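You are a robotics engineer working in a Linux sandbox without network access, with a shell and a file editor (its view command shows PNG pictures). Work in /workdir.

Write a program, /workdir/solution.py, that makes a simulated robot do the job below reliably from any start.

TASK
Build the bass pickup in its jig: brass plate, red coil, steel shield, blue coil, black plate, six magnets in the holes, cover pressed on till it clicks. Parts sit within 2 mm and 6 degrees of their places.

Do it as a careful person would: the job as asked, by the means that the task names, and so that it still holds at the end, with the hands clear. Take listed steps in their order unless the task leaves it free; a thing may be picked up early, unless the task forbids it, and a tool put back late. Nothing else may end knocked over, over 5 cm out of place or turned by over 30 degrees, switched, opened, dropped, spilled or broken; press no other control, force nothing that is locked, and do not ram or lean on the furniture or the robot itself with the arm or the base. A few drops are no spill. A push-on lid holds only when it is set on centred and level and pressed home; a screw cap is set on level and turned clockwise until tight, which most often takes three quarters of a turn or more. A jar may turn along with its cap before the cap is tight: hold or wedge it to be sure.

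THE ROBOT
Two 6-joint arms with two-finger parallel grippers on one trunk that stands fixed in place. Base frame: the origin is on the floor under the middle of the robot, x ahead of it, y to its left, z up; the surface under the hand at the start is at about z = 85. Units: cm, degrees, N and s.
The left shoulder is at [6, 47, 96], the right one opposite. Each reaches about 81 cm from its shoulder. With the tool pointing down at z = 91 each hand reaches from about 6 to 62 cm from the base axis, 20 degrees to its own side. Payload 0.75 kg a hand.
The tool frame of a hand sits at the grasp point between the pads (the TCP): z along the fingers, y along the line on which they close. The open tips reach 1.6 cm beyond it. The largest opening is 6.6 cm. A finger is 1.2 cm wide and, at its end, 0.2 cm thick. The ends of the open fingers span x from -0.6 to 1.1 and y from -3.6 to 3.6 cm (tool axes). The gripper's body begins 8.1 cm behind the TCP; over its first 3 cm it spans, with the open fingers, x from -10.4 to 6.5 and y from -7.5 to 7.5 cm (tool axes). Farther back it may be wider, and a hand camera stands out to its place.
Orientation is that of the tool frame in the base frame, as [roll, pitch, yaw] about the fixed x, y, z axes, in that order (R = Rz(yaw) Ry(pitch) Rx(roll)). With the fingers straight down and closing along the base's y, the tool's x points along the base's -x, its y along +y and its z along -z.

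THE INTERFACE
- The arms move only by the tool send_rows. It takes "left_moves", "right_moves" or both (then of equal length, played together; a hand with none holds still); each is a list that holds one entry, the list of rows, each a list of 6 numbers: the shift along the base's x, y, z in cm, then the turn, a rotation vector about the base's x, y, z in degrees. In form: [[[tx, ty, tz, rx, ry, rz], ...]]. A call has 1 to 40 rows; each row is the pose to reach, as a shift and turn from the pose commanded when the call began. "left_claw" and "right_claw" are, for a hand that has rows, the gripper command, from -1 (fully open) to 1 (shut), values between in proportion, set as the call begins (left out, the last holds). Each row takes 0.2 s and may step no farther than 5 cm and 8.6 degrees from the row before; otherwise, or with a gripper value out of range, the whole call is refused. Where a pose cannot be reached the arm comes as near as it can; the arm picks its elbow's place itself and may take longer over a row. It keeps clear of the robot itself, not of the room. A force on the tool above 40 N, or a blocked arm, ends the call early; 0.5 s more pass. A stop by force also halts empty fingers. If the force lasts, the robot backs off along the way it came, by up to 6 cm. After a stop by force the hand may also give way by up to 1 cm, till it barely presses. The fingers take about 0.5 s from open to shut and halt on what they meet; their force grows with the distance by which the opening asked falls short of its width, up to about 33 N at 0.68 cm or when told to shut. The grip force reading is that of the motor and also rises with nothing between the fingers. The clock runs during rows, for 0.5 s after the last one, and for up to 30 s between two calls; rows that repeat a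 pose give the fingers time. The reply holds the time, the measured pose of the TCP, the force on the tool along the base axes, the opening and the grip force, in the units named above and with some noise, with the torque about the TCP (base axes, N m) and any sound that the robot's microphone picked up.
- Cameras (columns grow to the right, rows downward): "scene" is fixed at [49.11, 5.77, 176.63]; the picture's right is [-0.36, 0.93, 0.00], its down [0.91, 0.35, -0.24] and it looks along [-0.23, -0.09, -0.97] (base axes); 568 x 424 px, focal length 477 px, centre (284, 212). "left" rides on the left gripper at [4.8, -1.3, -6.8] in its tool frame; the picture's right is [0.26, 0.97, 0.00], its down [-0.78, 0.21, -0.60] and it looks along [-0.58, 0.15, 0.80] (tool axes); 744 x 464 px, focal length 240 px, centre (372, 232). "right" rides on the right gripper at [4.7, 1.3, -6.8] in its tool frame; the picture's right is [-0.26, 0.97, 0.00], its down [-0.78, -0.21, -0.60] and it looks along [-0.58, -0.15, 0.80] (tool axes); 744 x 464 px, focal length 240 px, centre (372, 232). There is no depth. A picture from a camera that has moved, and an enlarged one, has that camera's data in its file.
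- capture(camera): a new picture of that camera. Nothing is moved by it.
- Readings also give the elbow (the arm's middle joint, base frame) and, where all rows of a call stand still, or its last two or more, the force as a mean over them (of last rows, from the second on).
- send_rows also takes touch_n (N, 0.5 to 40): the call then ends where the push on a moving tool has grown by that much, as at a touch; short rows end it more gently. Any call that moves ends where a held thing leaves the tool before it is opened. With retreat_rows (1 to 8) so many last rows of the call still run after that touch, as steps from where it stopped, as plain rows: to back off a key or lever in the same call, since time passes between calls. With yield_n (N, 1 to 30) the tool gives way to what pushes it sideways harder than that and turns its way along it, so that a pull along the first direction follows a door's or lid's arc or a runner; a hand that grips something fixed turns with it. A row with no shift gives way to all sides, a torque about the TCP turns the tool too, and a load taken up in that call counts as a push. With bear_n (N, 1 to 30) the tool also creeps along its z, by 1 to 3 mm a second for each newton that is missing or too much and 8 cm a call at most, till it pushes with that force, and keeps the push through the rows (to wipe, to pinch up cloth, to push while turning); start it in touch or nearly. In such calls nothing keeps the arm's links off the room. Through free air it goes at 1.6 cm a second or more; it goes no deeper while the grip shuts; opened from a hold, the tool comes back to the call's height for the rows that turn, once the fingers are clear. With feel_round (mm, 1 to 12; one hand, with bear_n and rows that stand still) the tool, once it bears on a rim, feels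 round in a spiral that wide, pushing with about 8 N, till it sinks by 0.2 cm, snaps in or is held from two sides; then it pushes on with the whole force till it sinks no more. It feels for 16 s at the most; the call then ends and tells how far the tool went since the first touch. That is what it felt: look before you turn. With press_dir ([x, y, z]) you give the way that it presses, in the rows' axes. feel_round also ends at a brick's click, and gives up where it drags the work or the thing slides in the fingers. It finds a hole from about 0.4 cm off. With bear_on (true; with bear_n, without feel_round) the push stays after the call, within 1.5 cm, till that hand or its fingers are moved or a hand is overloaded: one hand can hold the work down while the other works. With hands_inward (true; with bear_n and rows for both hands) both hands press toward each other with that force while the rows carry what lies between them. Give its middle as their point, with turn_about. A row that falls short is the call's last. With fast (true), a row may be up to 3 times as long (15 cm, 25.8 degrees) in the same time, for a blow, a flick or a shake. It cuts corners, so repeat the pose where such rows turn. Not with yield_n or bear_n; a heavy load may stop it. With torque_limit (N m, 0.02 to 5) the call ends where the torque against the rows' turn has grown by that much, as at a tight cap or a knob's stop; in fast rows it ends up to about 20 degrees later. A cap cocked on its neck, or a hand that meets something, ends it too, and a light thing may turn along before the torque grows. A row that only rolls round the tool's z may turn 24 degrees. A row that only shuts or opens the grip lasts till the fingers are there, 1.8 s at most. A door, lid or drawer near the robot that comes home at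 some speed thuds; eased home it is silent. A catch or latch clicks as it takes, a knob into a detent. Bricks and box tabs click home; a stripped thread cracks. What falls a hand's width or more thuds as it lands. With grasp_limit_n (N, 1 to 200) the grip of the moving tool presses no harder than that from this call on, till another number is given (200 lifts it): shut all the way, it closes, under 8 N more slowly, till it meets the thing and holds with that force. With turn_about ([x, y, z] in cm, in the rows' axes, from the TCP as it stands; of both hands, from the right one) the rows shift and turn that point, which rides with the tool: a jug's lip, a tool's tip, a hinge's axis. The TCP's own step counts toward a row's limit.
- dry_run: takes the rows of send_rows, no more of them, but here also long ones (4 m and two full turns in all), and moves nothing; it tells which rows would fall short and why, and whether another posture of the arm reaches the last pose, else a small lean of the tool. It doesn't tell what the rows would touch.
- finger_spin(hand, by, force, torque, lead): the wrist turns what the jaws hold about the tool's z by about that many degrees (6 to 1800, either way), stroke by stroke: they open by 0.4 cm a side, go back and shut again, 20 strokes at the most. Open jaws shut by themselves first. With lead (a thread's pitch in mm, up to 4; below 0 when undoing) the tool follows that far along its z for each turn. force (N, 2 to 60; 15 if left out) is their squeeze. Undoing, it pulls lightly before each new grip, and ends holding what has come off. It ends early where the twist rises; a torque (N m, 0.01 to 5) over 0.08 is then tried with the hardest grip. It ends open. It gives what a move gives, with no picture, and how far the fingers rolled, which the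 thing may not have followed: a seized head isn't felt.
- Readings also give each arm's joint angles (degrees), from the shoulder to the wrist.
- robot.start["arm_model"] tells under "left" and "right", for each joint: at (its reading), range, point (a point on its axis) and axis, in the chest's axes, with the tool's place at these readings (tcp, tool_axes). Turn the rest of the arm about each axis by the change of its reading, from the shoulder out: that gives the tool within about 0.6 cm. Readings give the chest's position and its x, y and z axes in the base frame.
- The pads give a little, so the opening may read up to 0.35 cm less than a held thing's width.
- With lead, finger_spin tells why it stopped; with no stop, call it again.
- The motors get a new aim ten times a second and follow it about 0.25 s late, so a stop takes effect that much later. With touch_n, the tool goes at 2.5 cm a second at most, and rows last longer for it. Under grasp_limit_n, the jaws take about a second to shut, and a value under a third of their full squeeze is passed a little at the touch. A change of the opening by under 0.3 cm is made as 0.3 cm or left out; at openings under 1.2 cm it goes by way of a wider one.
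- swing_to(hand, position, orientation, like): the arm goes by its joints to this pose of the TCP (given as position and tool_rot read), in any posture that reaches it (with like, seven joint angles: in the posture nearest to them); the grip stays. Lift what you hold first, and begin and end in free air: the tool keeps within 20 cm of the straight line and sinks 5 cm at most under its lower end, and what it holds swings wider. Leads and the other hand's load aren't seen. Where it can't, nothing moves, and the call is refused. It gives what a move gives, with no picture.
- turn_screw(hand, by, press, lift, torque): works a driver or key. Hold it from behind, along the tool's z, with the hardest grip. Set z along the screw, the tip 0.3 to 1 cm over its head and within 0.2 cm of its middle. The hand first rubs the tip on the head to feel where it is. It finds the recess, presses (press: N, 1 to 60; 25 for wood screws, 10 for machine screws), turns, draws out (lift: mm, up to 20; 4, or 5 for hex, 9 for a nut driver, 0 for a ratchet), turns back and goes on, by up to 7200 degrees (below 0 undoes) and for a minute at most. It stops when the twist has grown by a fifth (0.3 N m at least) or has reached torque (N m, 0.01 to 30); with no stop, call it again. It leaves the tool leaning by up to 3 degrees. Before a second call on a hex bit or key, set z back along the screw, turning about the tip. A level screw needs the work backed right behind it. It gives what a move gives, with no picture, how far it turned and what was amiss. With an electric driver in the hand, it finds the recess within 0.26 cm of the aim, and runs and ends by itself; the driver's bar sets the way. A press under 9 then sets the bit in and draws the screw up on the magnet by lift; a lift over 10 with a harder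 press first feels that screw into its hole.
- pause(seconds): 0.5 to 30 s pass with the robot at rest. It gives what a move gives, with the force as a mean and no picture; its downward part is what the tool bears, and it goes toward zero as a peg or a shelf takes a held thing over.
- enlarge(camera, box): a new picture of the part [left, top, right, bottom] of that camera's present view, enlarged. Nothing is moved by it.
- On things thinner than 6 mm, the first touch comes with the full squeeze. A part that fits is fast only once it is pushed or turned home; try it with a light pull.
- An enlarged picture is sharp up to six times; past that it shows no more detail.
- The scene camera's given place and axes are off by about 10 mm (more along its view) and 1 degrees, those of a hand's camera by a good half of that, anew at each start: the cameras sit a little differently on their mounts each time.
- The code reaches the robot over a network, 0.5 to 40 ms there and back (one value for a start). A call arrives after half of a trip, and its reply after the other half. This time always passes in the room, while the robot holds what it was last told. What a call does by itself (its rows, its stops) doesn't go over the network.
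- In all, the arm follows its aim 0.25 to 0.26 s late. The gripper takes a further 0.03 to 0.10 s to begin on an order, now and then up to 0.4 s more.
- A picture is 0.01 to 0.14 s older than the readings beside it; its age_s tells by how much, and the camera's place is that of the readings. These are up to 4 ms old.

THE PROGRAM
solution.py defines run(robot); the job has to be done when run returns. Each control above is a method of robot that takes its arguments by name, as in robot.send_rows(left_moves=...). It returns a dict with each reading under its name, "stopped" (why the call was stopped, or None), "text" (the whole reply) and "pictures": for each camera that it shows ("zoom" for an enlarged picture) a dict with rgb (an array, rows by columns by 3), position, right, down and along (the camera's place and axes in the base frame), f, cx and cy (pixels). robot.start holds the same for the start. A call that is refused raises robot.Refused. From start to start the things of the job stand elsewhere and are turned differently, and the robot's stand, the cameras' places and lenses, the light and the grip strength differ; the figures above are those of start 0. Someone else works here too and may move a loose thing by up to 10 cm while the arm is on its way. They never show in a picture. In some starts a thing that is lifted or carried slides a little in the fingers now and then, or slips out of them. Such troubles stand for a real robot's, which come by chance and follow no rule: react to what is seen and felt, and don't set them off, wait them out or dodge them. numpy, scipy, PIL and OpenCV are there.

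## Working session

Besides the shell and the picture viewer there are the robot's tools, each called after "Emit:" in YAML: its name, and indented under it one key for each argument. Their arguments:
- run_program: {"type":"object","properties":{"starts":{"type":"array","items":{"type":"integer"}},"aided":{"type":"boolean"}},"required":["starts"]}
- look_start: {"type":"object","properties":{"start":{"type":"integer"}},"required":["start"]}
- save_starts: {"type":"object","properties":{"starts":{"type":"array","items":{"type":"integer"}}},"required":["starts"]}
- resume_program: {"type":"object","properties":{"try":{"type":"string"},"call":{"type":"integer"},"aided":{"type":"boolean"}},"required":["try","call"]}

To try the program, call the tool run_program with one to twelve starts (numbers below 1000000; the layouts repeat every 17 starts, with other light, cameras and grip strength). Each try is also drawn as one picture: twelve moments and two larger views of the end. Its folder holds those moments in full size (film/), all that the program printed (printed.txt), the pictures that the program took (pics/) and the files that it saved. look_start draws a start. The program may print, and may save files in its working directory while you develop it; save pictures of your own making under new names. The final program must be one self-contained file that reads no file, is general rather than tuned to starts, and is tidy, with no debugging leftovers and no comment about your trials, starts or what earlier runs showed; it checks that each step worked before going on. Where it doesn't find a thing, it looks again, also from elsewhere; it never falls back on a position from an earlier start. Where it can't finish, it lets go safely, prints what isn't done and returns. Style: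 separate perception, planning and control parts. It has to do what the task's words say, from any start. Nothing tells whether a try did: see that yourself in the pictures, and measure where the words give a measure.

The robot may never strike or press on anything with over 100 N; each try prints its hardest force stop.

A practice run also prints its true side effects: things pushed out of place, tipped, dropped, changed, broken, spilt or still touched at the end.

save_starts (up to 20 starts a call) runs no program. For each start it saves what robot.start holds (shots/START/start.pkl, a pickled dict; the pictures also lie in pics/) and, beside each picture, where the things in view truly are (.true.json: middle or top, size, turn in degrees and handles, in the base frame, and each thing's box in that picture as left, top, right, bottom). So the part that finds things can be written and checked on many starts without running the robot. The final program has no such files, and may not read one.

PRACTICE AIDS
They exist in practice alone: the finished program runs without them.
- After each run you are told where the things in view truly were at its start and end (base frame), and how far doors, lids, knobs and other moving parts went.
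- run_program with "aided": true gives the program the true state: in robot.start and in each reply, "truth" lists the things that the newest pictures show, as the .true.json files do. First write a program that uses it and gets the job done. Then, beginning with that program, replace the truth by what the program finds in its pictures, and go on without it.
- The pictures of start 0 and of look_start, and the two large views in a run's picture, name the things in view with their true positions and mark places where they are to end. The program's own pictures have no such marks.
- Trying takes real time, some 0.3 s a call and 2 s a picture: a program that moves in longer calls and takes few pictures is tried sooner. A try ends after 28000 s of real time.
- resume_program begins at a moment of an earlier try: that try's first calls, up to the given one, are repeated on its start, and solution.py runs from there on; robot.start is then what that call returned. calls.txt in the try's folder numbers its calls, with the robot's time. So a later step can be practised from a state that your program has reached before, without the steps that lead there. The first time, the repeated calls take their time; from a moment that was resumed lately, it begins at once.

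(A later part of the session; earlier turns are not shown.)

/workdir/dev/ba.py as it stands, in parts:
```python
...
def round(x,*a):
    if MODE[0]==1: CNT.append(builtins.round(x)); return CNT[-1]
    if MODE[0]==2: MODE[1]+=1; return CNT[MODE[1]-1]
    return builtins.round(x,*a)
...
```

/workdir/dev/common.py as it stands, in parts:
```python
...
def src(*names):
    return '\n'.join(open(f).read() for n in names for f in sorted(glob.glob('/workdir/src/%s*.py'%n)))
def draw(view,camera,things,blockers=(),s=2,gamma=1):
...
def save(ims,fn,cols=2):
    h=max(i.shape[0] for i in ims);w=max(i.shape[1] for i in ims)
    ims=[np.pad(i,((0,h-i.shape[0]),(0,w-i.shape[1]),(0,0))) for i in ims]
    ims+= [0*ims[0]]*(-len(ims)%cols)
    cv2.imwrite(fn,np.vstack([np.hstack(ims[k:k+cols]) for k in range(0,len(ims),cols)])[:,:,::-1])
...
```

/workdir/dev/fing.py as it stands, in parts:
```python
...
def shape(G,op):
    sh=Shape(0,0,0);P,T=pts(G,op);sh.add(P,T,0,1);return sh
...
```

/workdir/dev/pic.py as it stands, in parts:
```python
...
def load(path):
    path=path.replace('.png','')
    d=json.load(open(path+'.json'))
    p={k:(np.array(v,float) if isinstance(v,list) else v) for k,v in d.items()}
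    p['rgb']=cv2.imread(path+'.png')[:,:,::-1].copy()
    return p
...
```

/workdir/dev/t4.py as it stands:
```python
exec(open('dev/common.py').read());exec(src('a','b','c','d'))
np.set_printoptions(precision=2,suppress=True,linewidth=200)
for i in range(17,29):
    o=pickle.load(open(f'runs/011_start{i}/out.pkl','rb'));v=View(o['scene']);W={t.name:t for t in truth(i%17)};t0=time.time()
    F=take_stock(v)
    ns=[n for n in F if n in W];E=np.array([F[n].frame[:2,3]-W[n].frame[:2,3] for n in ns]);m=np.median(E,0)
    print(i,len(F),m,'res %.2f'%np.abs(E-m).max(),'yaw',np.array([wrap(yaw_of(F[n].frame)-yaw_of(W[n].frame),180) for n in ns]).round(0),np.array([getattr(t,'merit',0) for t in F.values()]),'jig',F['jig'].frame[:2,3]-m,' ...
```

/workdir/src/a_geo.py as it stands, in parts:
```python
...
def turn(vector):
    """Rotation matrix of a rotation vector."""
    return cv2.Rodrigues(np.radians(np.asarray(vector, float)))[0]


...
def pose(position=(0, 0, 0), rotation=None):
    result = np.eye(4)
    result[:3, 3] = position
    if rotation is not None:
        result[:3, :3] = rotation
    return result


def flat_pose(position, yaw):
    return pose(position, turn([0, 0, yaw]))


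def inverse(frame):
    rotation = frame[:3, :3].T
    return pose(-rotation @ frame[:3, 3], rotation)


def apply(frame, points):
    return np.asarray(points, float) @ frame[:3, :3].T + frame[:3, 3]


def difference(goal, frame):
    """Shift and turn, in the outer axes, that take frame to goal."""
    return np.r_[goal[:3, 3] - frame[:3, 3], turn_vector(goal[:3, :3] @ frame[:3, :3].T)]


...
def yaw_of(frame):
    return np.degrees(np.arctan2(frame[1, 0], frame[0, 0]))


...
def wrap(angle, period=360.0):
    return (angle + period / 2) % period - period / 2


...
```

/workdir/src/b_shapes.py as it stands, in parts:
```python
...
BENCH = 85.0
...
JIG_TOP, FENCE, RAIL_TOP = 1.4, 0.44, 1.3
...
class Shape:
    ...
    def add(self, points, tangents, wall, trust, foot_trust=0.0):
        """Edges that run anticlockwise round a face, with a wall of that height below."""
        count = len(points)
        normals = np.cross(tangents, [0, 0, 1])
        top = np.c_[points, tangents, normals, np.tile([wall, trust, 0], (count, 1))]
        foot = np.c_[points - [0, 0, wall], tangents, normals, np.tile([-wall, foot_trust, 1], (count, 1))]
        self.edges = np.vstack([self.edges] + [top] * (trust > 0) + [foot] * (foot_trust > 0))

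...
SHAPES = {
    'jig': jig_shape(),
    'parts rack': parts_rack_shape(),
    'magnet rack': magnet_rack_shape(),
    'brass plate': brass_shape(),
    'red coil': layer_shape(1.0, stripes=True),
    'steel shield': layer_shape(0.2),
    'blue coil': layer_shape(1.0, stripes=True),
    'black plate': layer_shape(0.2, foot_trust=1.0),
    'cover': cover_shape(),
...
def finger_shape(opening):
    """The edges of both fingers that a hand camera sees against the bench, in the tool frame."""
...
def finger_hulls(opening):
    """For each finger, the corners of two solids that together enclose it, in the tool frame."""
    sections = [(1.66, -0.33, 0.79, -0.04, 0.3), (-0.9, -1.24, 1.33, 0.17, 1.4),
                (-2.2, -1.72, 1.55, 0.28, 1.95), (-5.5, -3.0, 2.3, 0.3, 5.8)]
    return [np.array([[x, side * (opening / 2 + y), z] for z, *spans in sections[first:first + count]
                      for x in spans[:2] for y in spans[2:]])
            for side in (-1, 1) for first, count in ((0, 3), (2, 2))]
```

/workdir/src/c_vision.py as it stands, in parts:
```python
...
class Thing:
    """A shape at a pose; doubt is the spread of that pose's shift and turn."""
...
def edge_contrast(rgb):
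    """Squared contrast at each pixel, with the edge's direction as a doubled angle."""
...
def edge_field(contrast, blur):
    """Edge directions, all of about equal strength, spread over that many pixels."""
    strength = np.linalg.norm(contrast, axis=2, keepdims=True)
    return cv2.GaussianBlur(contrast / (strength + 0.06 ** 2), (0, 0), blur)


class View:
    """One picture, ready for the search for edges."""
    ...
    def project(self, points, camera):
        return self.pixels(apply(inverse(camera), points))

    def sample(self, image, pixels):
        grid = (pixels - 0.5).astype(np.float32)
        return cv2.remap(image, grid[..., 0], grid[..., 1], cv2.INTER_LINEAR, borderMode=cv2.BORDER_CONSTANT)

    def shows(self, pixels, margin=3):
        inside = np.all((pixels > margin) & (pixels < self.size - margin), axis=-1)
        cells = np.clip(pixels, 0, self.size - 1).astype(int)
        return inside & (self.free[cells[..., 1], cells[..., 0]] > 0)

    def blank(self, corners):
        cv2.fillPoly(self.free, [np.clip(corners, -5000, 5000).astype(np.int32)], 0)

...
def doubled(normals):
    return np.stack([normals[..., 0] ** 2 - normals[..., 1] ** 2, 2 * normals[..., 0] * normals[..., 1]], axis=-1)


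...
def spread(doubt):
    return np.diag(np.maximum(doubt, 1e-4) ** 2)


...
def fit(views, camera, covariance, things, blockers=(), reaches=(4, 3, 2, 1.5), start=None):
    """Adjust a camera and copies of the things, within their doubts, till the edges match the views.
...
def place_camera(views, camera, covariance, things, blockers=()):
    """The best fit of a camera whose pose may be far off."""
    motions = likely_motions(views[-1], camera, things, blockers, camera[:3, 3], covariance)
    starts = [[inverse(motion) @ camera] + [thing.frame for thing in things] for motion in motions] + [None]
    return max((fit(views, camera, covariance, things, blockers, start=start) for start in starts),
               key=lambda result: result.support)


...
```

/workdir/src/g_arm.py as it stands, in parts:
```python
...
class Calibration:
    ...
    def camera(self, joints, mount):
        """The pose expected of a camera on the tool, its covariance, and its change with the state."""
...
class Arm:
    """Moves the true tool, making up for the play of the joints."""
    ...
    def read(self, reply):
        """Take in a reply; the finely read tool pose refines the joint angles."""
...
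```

View /workdir/dev/a.png

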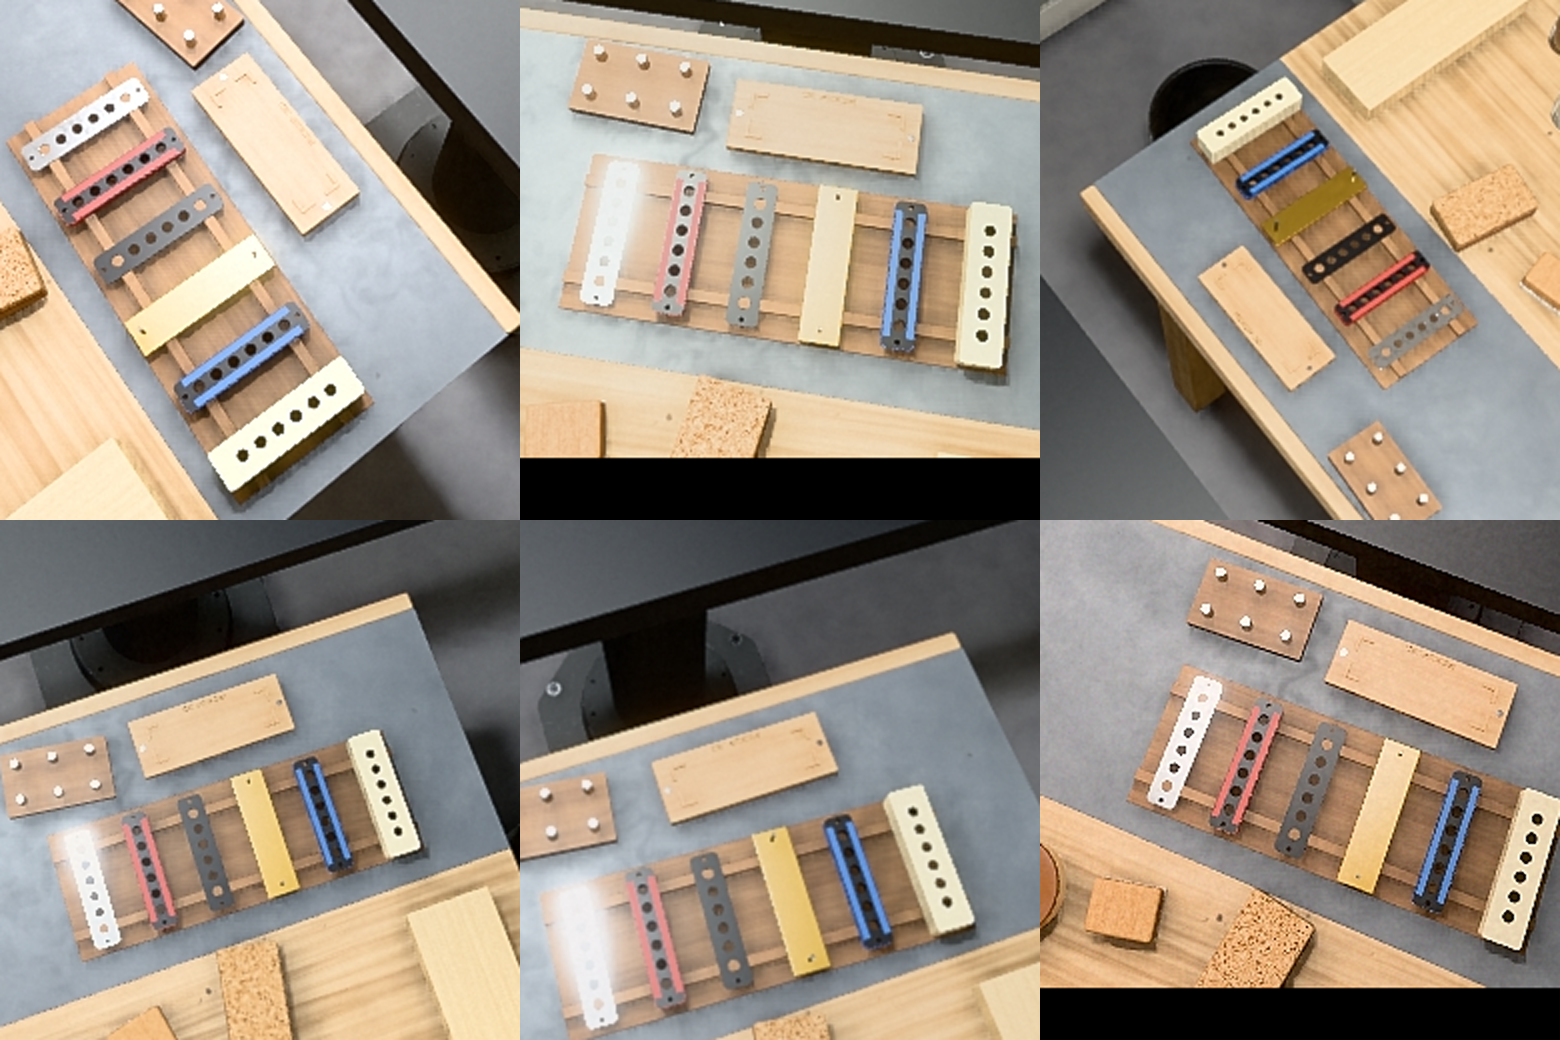

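```bash
cd /workdir && cat > src/d_scene.py <<'E'


# ======================================================================================
# Perception, part 2: finding a thing anywhere on the bench, by its outline and colour.
# ======================================================================================

PLAN_CORNER, PLAN_SIZE, PLAN_SCALE = np.array([14.0, -52.0]), np.array([58, 100]), 4
# The ranges of warmth (red over blue) and rosiness (red and blue over green) of each top.
TINTS = {
    'jig': ((0.08, 0.6), (-0.2, 0.1)),
    'magnet rack': ((0.1, 0.6), (-0.15, 0.15)),
    'cover': ((0.0, 0.3), (-0.25, 0.02)),
    'blue coil': ((-1.0, -0.2), (-0.15, 0.25)),
    'red coil': ((0.15, 1.0), (0.11, 1.0)),
    'brass plate': ((0.06, 1.0), (-1.0, -0.02)),
    'black plate': ((-0.15, 0.25), (-0.08, 0.09)),
    'steel shield': ((-0.13, 0.16), (-0.08, 0.08)),
}
FURNISHINGS = ('jig', 'magnet rack')


def plan_of(view, camera, height):
    """The edges in the level plane at that height, as if seen from straight above."""
    cells = np.mgrid[:PLAN_SIZE[0] * PLAN_SCALE, :PLAN_SIZE[1] * PLAN_SCALE].T
    pixels = view.project(np.dstack([PLAN_CORNER + cells / PLAN_SCALE, np.full(cells.shape[:2], height)]), camera)
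    shown = cv2.erode(view.shows(pixels).astype(np.uint8), np.ones((3, 3), np.uint8))
    return edge_field(edge_contrast(view.sample(view.rgb, pixels)) * shown[..., None], 0.6)


def candidates(view, camera, shape, foot, count=12):
    """The level poses at which the shape's top edges match best, each with its score."""
    edges = shape.edges[(shape.edges[:, 11] == 0) & (shape.edges[:, 10] > 0.5)]
    lengthwise = np.abs(edges[:, 3]) > 0.9999
    weights = np.where(lengthwise, 0.4 / lengthwise.sum(), 0.6 / np.sum(~lengthwise))[:, None]
    half = int(np.hypot(edges[:, 0], edges[:, 1]).max() * PLAN_SCALE) + 2
    plan = np.pad(plan_of(view, camera, foot + np.median(edges[:, 2])), ((half, half), (half, half), (0, 0)))
    yaws, scores = np.arange(0, 180, 110 // max(half, 25)), []
    for yaw in yaws:
        rotation = turn([0, 0, yaw])[:2, :2]
        cells = np.round(edges[:, :2] @ rotation.T * PLAN_SCALE).astype(int) + half
        template = np.zeros((2 * half + 1, 2 * half + 1, 2), np.float32)
        np.add.at(template, (cells[:, 1], cells[:, 0]), weights * doubled(edges[:, 6:8] @ rotation.T))
        scores.append(cv2.matchTemplate(plan, template, cv2.TM_CCORR))
    best, turned, found = np.max(scores, axis=0), np.argmax(scores, axis=0), []
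    for _ in range(count):
        _, score, _, (column, row) = cv2.minMaxLoc(best)
        place = PLAN_CORNER + np.array([column, row]) / PLAN_SCALE
        found.append((score, flat_pose([*place, foot], yaws[turned[row, column]])))
        cv2.circle(best, (column, row), int(2.5 * PLAN_SCALE), -1, -1)
    return found


def colours_along(view, camera, thing, across):
    """Warmth, rosiness and brightness along two lines, that far to each side of the thing's middle."""
    length, height = thing.shape.size[0], thing.shape.blocks[0][1][2]
    points = [[x, side * across, height] for x in np.linspace(-0.4, 0.4, 16) * length for side in (-1, 1)]
    pixels = view.project(apply(thing.frame, points), camera)
    red, green, blue = view.sample(view.rgb, pixels[None])[0, view.shows(pixels)].astype(float).T
    brightness = np.max([red, green, blue], axis=0)
    return (red - blue) / (brightness + 40), (red - 2 * green + blue) / (brightness + 40), brightness


def likeness(view, camera, thing):
    """How far the colours on a thing and around it are as they should be, from 0 to 1."""
    warmth, rosiness, _ = colours_along(view, camera, thing, 0.97)
    if len(warmth) < 8:
        return 0.0
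    (coldest, warmest), (greenest, rosiest) = TINTS[thing.name]
    share = np.mean((coldest < warmth) & (warmth < warmest) & (greenest < rosiness) & (rosiness < rosiest))
    if thing.name in FURNISHINGS:
        around = colours_along(view, camera, thing, thing.shape.size[1] / 2 + 0.8)[0]
        share *= np.mean(np.r_[around < np.median(warmth) - 0.1, 1])
    return share


def covers(thing, point, margin=0.0):
    """Whether the point lies over or under the thing."""
    return bool(np.all(np.abs(apply(inverse(thing.frame), point)[:2]) < thing.shape.size[:2] / 2 + margin))


def side_by_side(thing, other):
    relative = inverse(other.frame) @ thing.frame
    return abs(relative[0, 3]) < 2.5 and abs(relative[1, 3]) < 34 and abs(wrap(yaw_of(relative), 180)) < 10


def search(view, camera, name, feet, taken):
    """What looks most like the named thing, resting at one of these heights and on nothing taken."""
    best, least = None, 0.2
    for foot in feet:
        for score, frame in candidates(view, camera, SHAPES[name], foot):
            thing = Thing(name, frame, (0.3, 0.3, 0, 0, 0, 2))
            if any(side_by_side(thing, other) for other in taken if other.name not in FURNISHINGS):
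                score *= 1.5  # parts most likely still lie in a row in their rack
            if score > least and not any(covers(other, frame[:3, 3], 1.0) for other in taken):
                thing = fit([view], camera, spread(np.zeros(6)), [thing], reaches=(2, 1.5)).things[0]
                score *= likeness(view, camera, thing)
                if score > least:
                    best, least = thing, score
                    best.merit = score
    return best


def take_stock(view):
    """The jig, the magnet rack and the parts that a scene picture shows."""
    found = {}
    for name in TINTS:
        thing = search(view, view.camera, name, [BENCH + RAIL_TOP * (name not in FURNISHINGS)], found.values())
        if thing:
            found[name] = thing
    greys = ('black plate', 'steel shield')
    if all(name in found for name in greys):
        plates = sorted(map(found.get, greys), key=lambda plate: colours_along(view, view.camera, plate, 0.97)[2].mean())
        found.update({name: Thing(name, plate.frame) for name, plate in zip(greys, plates)})
    return found
E
python dev/t4.py
```

```text
17 8 [0.88 0.33] res 0.19 yaw [-0. -1. -1. -1. -1. -1. -1.] [0.82 0.85 0.83 0.9  0.87 1.17 0.   0.  ] jig [34.66  3.94] 90 4.2s
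18 8 [ 1.12 -1.84] res 1.30 yaw [-0.  1.  2.  2.  1.  1.  1.] [0.68 0.71 0.82 0.95 0.89 0.84 0.   0.  ] jig [34.26 -6.62] 91 4.0s
19 8 [-1.02 -0.45] res 0.45 yaw [3. 1. 1. 1. 2. 1. 3.] [0.69 0.37 0.81 0.96 0.78 1.18 0.   0.  ] jig [29.36  3.7 ] 91 4.1s
20 8 [0.86 0.8 ] res 0.19 yaw [-1. -1. -1. -1. -1. -1. -1.] [0.82 0.84 0.85 0.87 0.88 1.25 0.   0.  ] jig [34.62  9.06] 90 4.1s
21 8 [-0.73  3.44] res 0.58 yaw [ 1.  1.  1.  1. -0.  1.  1.] [0.8  0.83 0.79 0.76 0.71 1.06 0.   0.  ] jig [34.62 -1.09] 91 4.1s
22 8 [ 1.06 -0.23] res 0.31 yaw [1. 1. 1. 1. 1. 1. 1.] [0.82 0.8  0.85 0.81 0.74 1.16 0.   0.  ] jig [29.67 -1.2 ] 91 4.1s
23 8 [ 2.08 -0.95] res 0.38 yaw [1. 1. 1. 1. 1. 1. 1.] [0.81 0.78 0.84 0.91 0.88 1.29 0.   0.  ] jig [34.52 -1.26] 91 4.2s
24 8 [2.08 0.42] res 0.24 yaw [-0.  0.  1.  0.  0. -1. -0.] [0.83 0.78 0.84 0.78 0.7  1.22 0.   0.  ] jig [29.51  9.07] 90 4.1s
25 8 [0.55 0.25] res 0.22 yaw [ 1.  0.  0.  0. -0.  0. -0.] [0.82 0.8  0.87 0.96 0.94 1.26 0.   0.  ] jig [34.42  8.96] 90 4.1s
26 8 [0.35 0.67] res 0.15 yaw [0. 1. 1. 1. 1. 1. 1.] [0.84 0.8  0.87 0.95 0.95 1.22 0.   0.  ] jig [34.48  8.92] 90 4.1s
27 8 [1.16 0.98] res 38.13 yaw [  0.   0.   0.  -0.   0. -88.  -0.] [0.82 0.58 0.83 0.89 0.9  1.32 0.   0.  ] jig [39.83 -0.99] 90 4.1s
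28 8 [0.93 3.06] res 0.46 yaw [1. 1. 1. 1. 1. 1. 1.] [0.76 0.8  0.79 0.93 0.86 1.26 0.   0.  ] jig [29.18  8.99] 91 4.2s
```

```bash
cd /workdir && cat > dev/t6.py <<'E'
exec(open('dev/common.py').read());exec(src('a','b','c','d','f','g'))
np.set_printoptions(precision=2,suppress=True,linewidth=200)
class Rb:pass
ims=[]
for i in range(17,29):
    o=pickle.load(open(f'runs/011_start{i}/out.pkl','rb'));rb=Rb();rb.start=o['start']
    F=take_stock(View(o['scene']))
    for side in('left','right'):
        P=o['fingers'][side];vs=[View(p) for p in P];t0=time.time()
        given=inverse(pose(P[1]['pos'],Rotation.from_euler('xyz',P[1]['rot'],degrees=True).as_matrix()))@vs[1].camera
        fing=Thing('f',np.eye(4),shape=finger_shape(P[1]['opening']))
        r=max((place_camera(vs[:k+1][::-1][::-1] if 0 else vs[k:]+vs[:k],given,spread([.5,.5,.5,.5,.5,.5]),[fing]) for k in range(2)),key=lambda r:r.support)
        s='%d %5s f%d '%(i,side,vs[0].focal)+str(given[:3,3])+' %.2f '%r.support+str(difference(r.camera,given))+' %.1fs'%(time.time()-t0)
        arm=Arm(rb,side);arm.calibration.covariance[6:8,6:8]=np.eye(2)*2.2**2
        v=vs[1]
        for h in finger_hulls(P[1]['opening']):v.blank(cv2.convexHull(v.project(h,r.camera).astype(np.float32)))
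        cam,cov,_=arm.calibration.camera(P[1]['q'],r.camera);t0=time.time()
        W=[Thing(n,t.frame,(0,)*6 if n=='jig' else (.4,.4,0,0,0,2)) for n,t in F.items()]
        w=place_camera([v],cam,cov,W)
        print(s,'| %.2f %d'%(w.support,w.score),difference(w.camera,cam),'%.1fs'%(time.time()-t0))
        if i<23:ims.append(cv2.resize(draw(v,w.camera,w.things),None,fx=.4,fy=.4,interpolation=cv2.INTER_AREA))
save(ims,'dev/a.png',3)
E
python dev/t6.py
```

```text
17  left f239 [ 4.64 -1.29 -6.82] 0.98 [ 0.41 -0.08 -0.33  0.01 -0.09  0.03] 0.2s | 0.88 911 [ 0.69 -0.07  0.1  -0.73 -0.09 -1.1 ] 0.9s
17 right f239 [ 4.7   1.37 -6.78] 0.99 [ 0.32 -0.18 -0.28 -0.06 -0.31  0.17] 0.2s | 0.91 1163 [ 1.5   0.76 -0.51 -3.56 -2.72 -2.  ] 1.1s
18  left f239 [ 4.7  -1.22 -6.83] 0.95 [-1.13  0.2   0.62  0.06 -0.36 -0.14] 0.2s | 0.76 382 [ 0.68 -1.64 -0.09 -1.84  0.13  1.51] 0.9s
18 right f239 [ 4.8   1.36 -6.78] 0.98 [-0.07 -0.22 -0.28  0.16  0.23  0.01] 0.2s | 0.87 864 [ 0.66 -2.47  0.02  1.91 -0.76  0.66] 1.0s
19  left f239 [ 4.66 -1.25 -6.8 ] 0.97 [ 0.23  0.14 -0.04 -0.44 -0.3  -0.2 ] 0.2s | 0.89 1806 [-2.1  -1.13 -0.19 -1.19 -3.24 -2.05] 1.3s
19 right f239 [ 4.75  1.33 -6.81] 0.99 [ 0.63  0.64 -0.69 -0.47  0.06 -0.16] 0.2s | 0.88 1891 [-0.59 -1.    0.14 -1.41  0.65  1.7 ] 0.7s
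20  left f239 [ 4.84 -1.29 -6.81] 0.98 [-0.71  0.38  1.15 -0.12 -0.14  0.05] 0.2s | 0.89 1029 [ 0.87  1.07  0.05 -1.01  0.   -3.23] 0.5s
20 right f239 [ 4.76  1.13 -6.79] 0.97 [-0.13  0.01  0.56  0.37 -0.12 -0.23] 0.2s | 0.91 1340 [ 0.52  1.44 -0.11  1.11 -2.83 -0.3 ] 0.9s
21  left f239 [ 4.9  -1.24 -6.8 ] 0.98 [ 0.42  0.17 -0.89 -0.36 -0.33  0.06] 0.1s | 0.77 738 [-0.34  3.58  0.18  1.57  2.64  1.81] 0.9s
21 right f239 [ 4.81  1.14 -6.8 ] 0.99 [ 0.45  0.49  0.1  -0.41 -0.04 -0.33] 0.2s | 0.91 1218 [-0.02  2.75 -0.1  -1.97 -0.26  4.12] 1.0s
22  left f239 [ 4.81 -1.39 -6.81] 0.98 [-0.23  0.62  0.58 -0.08  0.2  -0.12] 0.2s | 0.92 1546 [ 0.47 -0.6   0.14 -3.52  1.79  1.12] 1.1s
22 right f239 [ 4.66  1.19 -6.8 ] 0.99 [-0.54  0.37  0.29  0.02  0.11  0.24] 0.2s | 0.91 1304 [ 1.33 -0.39 -0.31 -0.45 -0.74  1.96] 1.1s
23  left f239 [ 4.65 -1.27 -6.77] 0.98 [ 0.44  0.   -0.3  -0.07 -0.23  0.12] 0.2s | 0.85 879 [ 2.18 -0.83 -0.2   0.05  1.59 -0.72] 0.9s
23 right f239 [ 4.7   1.36 -6.77] 0.96 [ 0.3  -0.07  1.3   0.12  0.15 -0.09] 0.1s | 0.94 1928 [ 1.82 -1.02  0.18  3.77  0.03  1.16] 0.9s
24  left f239 [ 4.87 -1.17 -6.83] 0.98 [-0.67  0.29  0.41 -0.18 -0.68  0.39] 0.1s | 0.92 1533 [ 2.02  0.71 -0.05  0.86 -0.7  -2.94] 0.7s
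24 right f239 [ 4.86  1.18 -6.8 ] 0.99 [ 0.55  0.41 -0.56  0.39 -0.29  0.32] 0.2s | 0.86 1237 [ 1.79  0.28 -0.27 -1.5  -3.4   3.64] 1.2s
25  left f239 [ 4.85 -1.29 -6.8 ] 0.99 [-0.58 -0.12 -0.51  0.35 -0.04  0.13] 0.1s | 0.94 883 [ 0.26  0.49  0.38 -2.05  3.43  0.43] 0.8s
25 right f239 [ 4.76  1.11 -6.76] 0.98 [ 0.44 -0.11 -0.23  0.32  0.19  0.26] 0.2s | 0.90 1093 [ 0.68  0.06 -0.2  -0.47 -0.45  2.22] 0.9s
26  left f239 [ 4.86 -1.29 -6.82] 1.00 [-0.33  0.25 -0.13 -0.07  0.08  0.26] 0.2s | 0.77 943 [-0.09 -0.37  0.12 -0.78  1.58  2.39] 0.9s
26 right f239 [ 4.78  1.18 -6.8 ] 0.98 [ 1.01  0.1  -0.82  0.35 -0.12 -0.3 ] 0.2s | 0.88 1661 [ 0.97  0.73 -0.41 -1.18 -1.61 -2.05] 1.2s
27  left f239 [ 4.8  -1.18 -6.81] 0.98 [-0.59  0.53  0.36 -0.24 -0.01  0.27] 0.2s | 0.93 679 [ 1.2   0.24 -0.1  -0.28 -1.96 -1.81] 0.8s
27 right f239 [ 4.87  1.24 -6.81] 0.98 [ 0.44  0.09 -0.16  0.24 -0.24  0.45] 0.2s | 0.71 930 [ 1.42  0.39 -0.03  3.19  1.98  1.04] 0.8s
28  left f239 [ 4.87 -1.33 -6.83] 0.98 [-0.28 -0.59 -0.21  0.23  0.49 -0.12] 0.2s | 0.87 1546 [ 0.51  3.19 -0.83  2.75 -2.17  1.37] 1.0s
28 right f239 [ 4.73  1.12 -6.77] 0.99 [ 0.08  0.18 -0.4  -0.26  0.   -0.32] 0.2s | 0.85 1147 [ 1.29  2.83  0.29 -0.01  1.86 -0.29] 1.7s
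```

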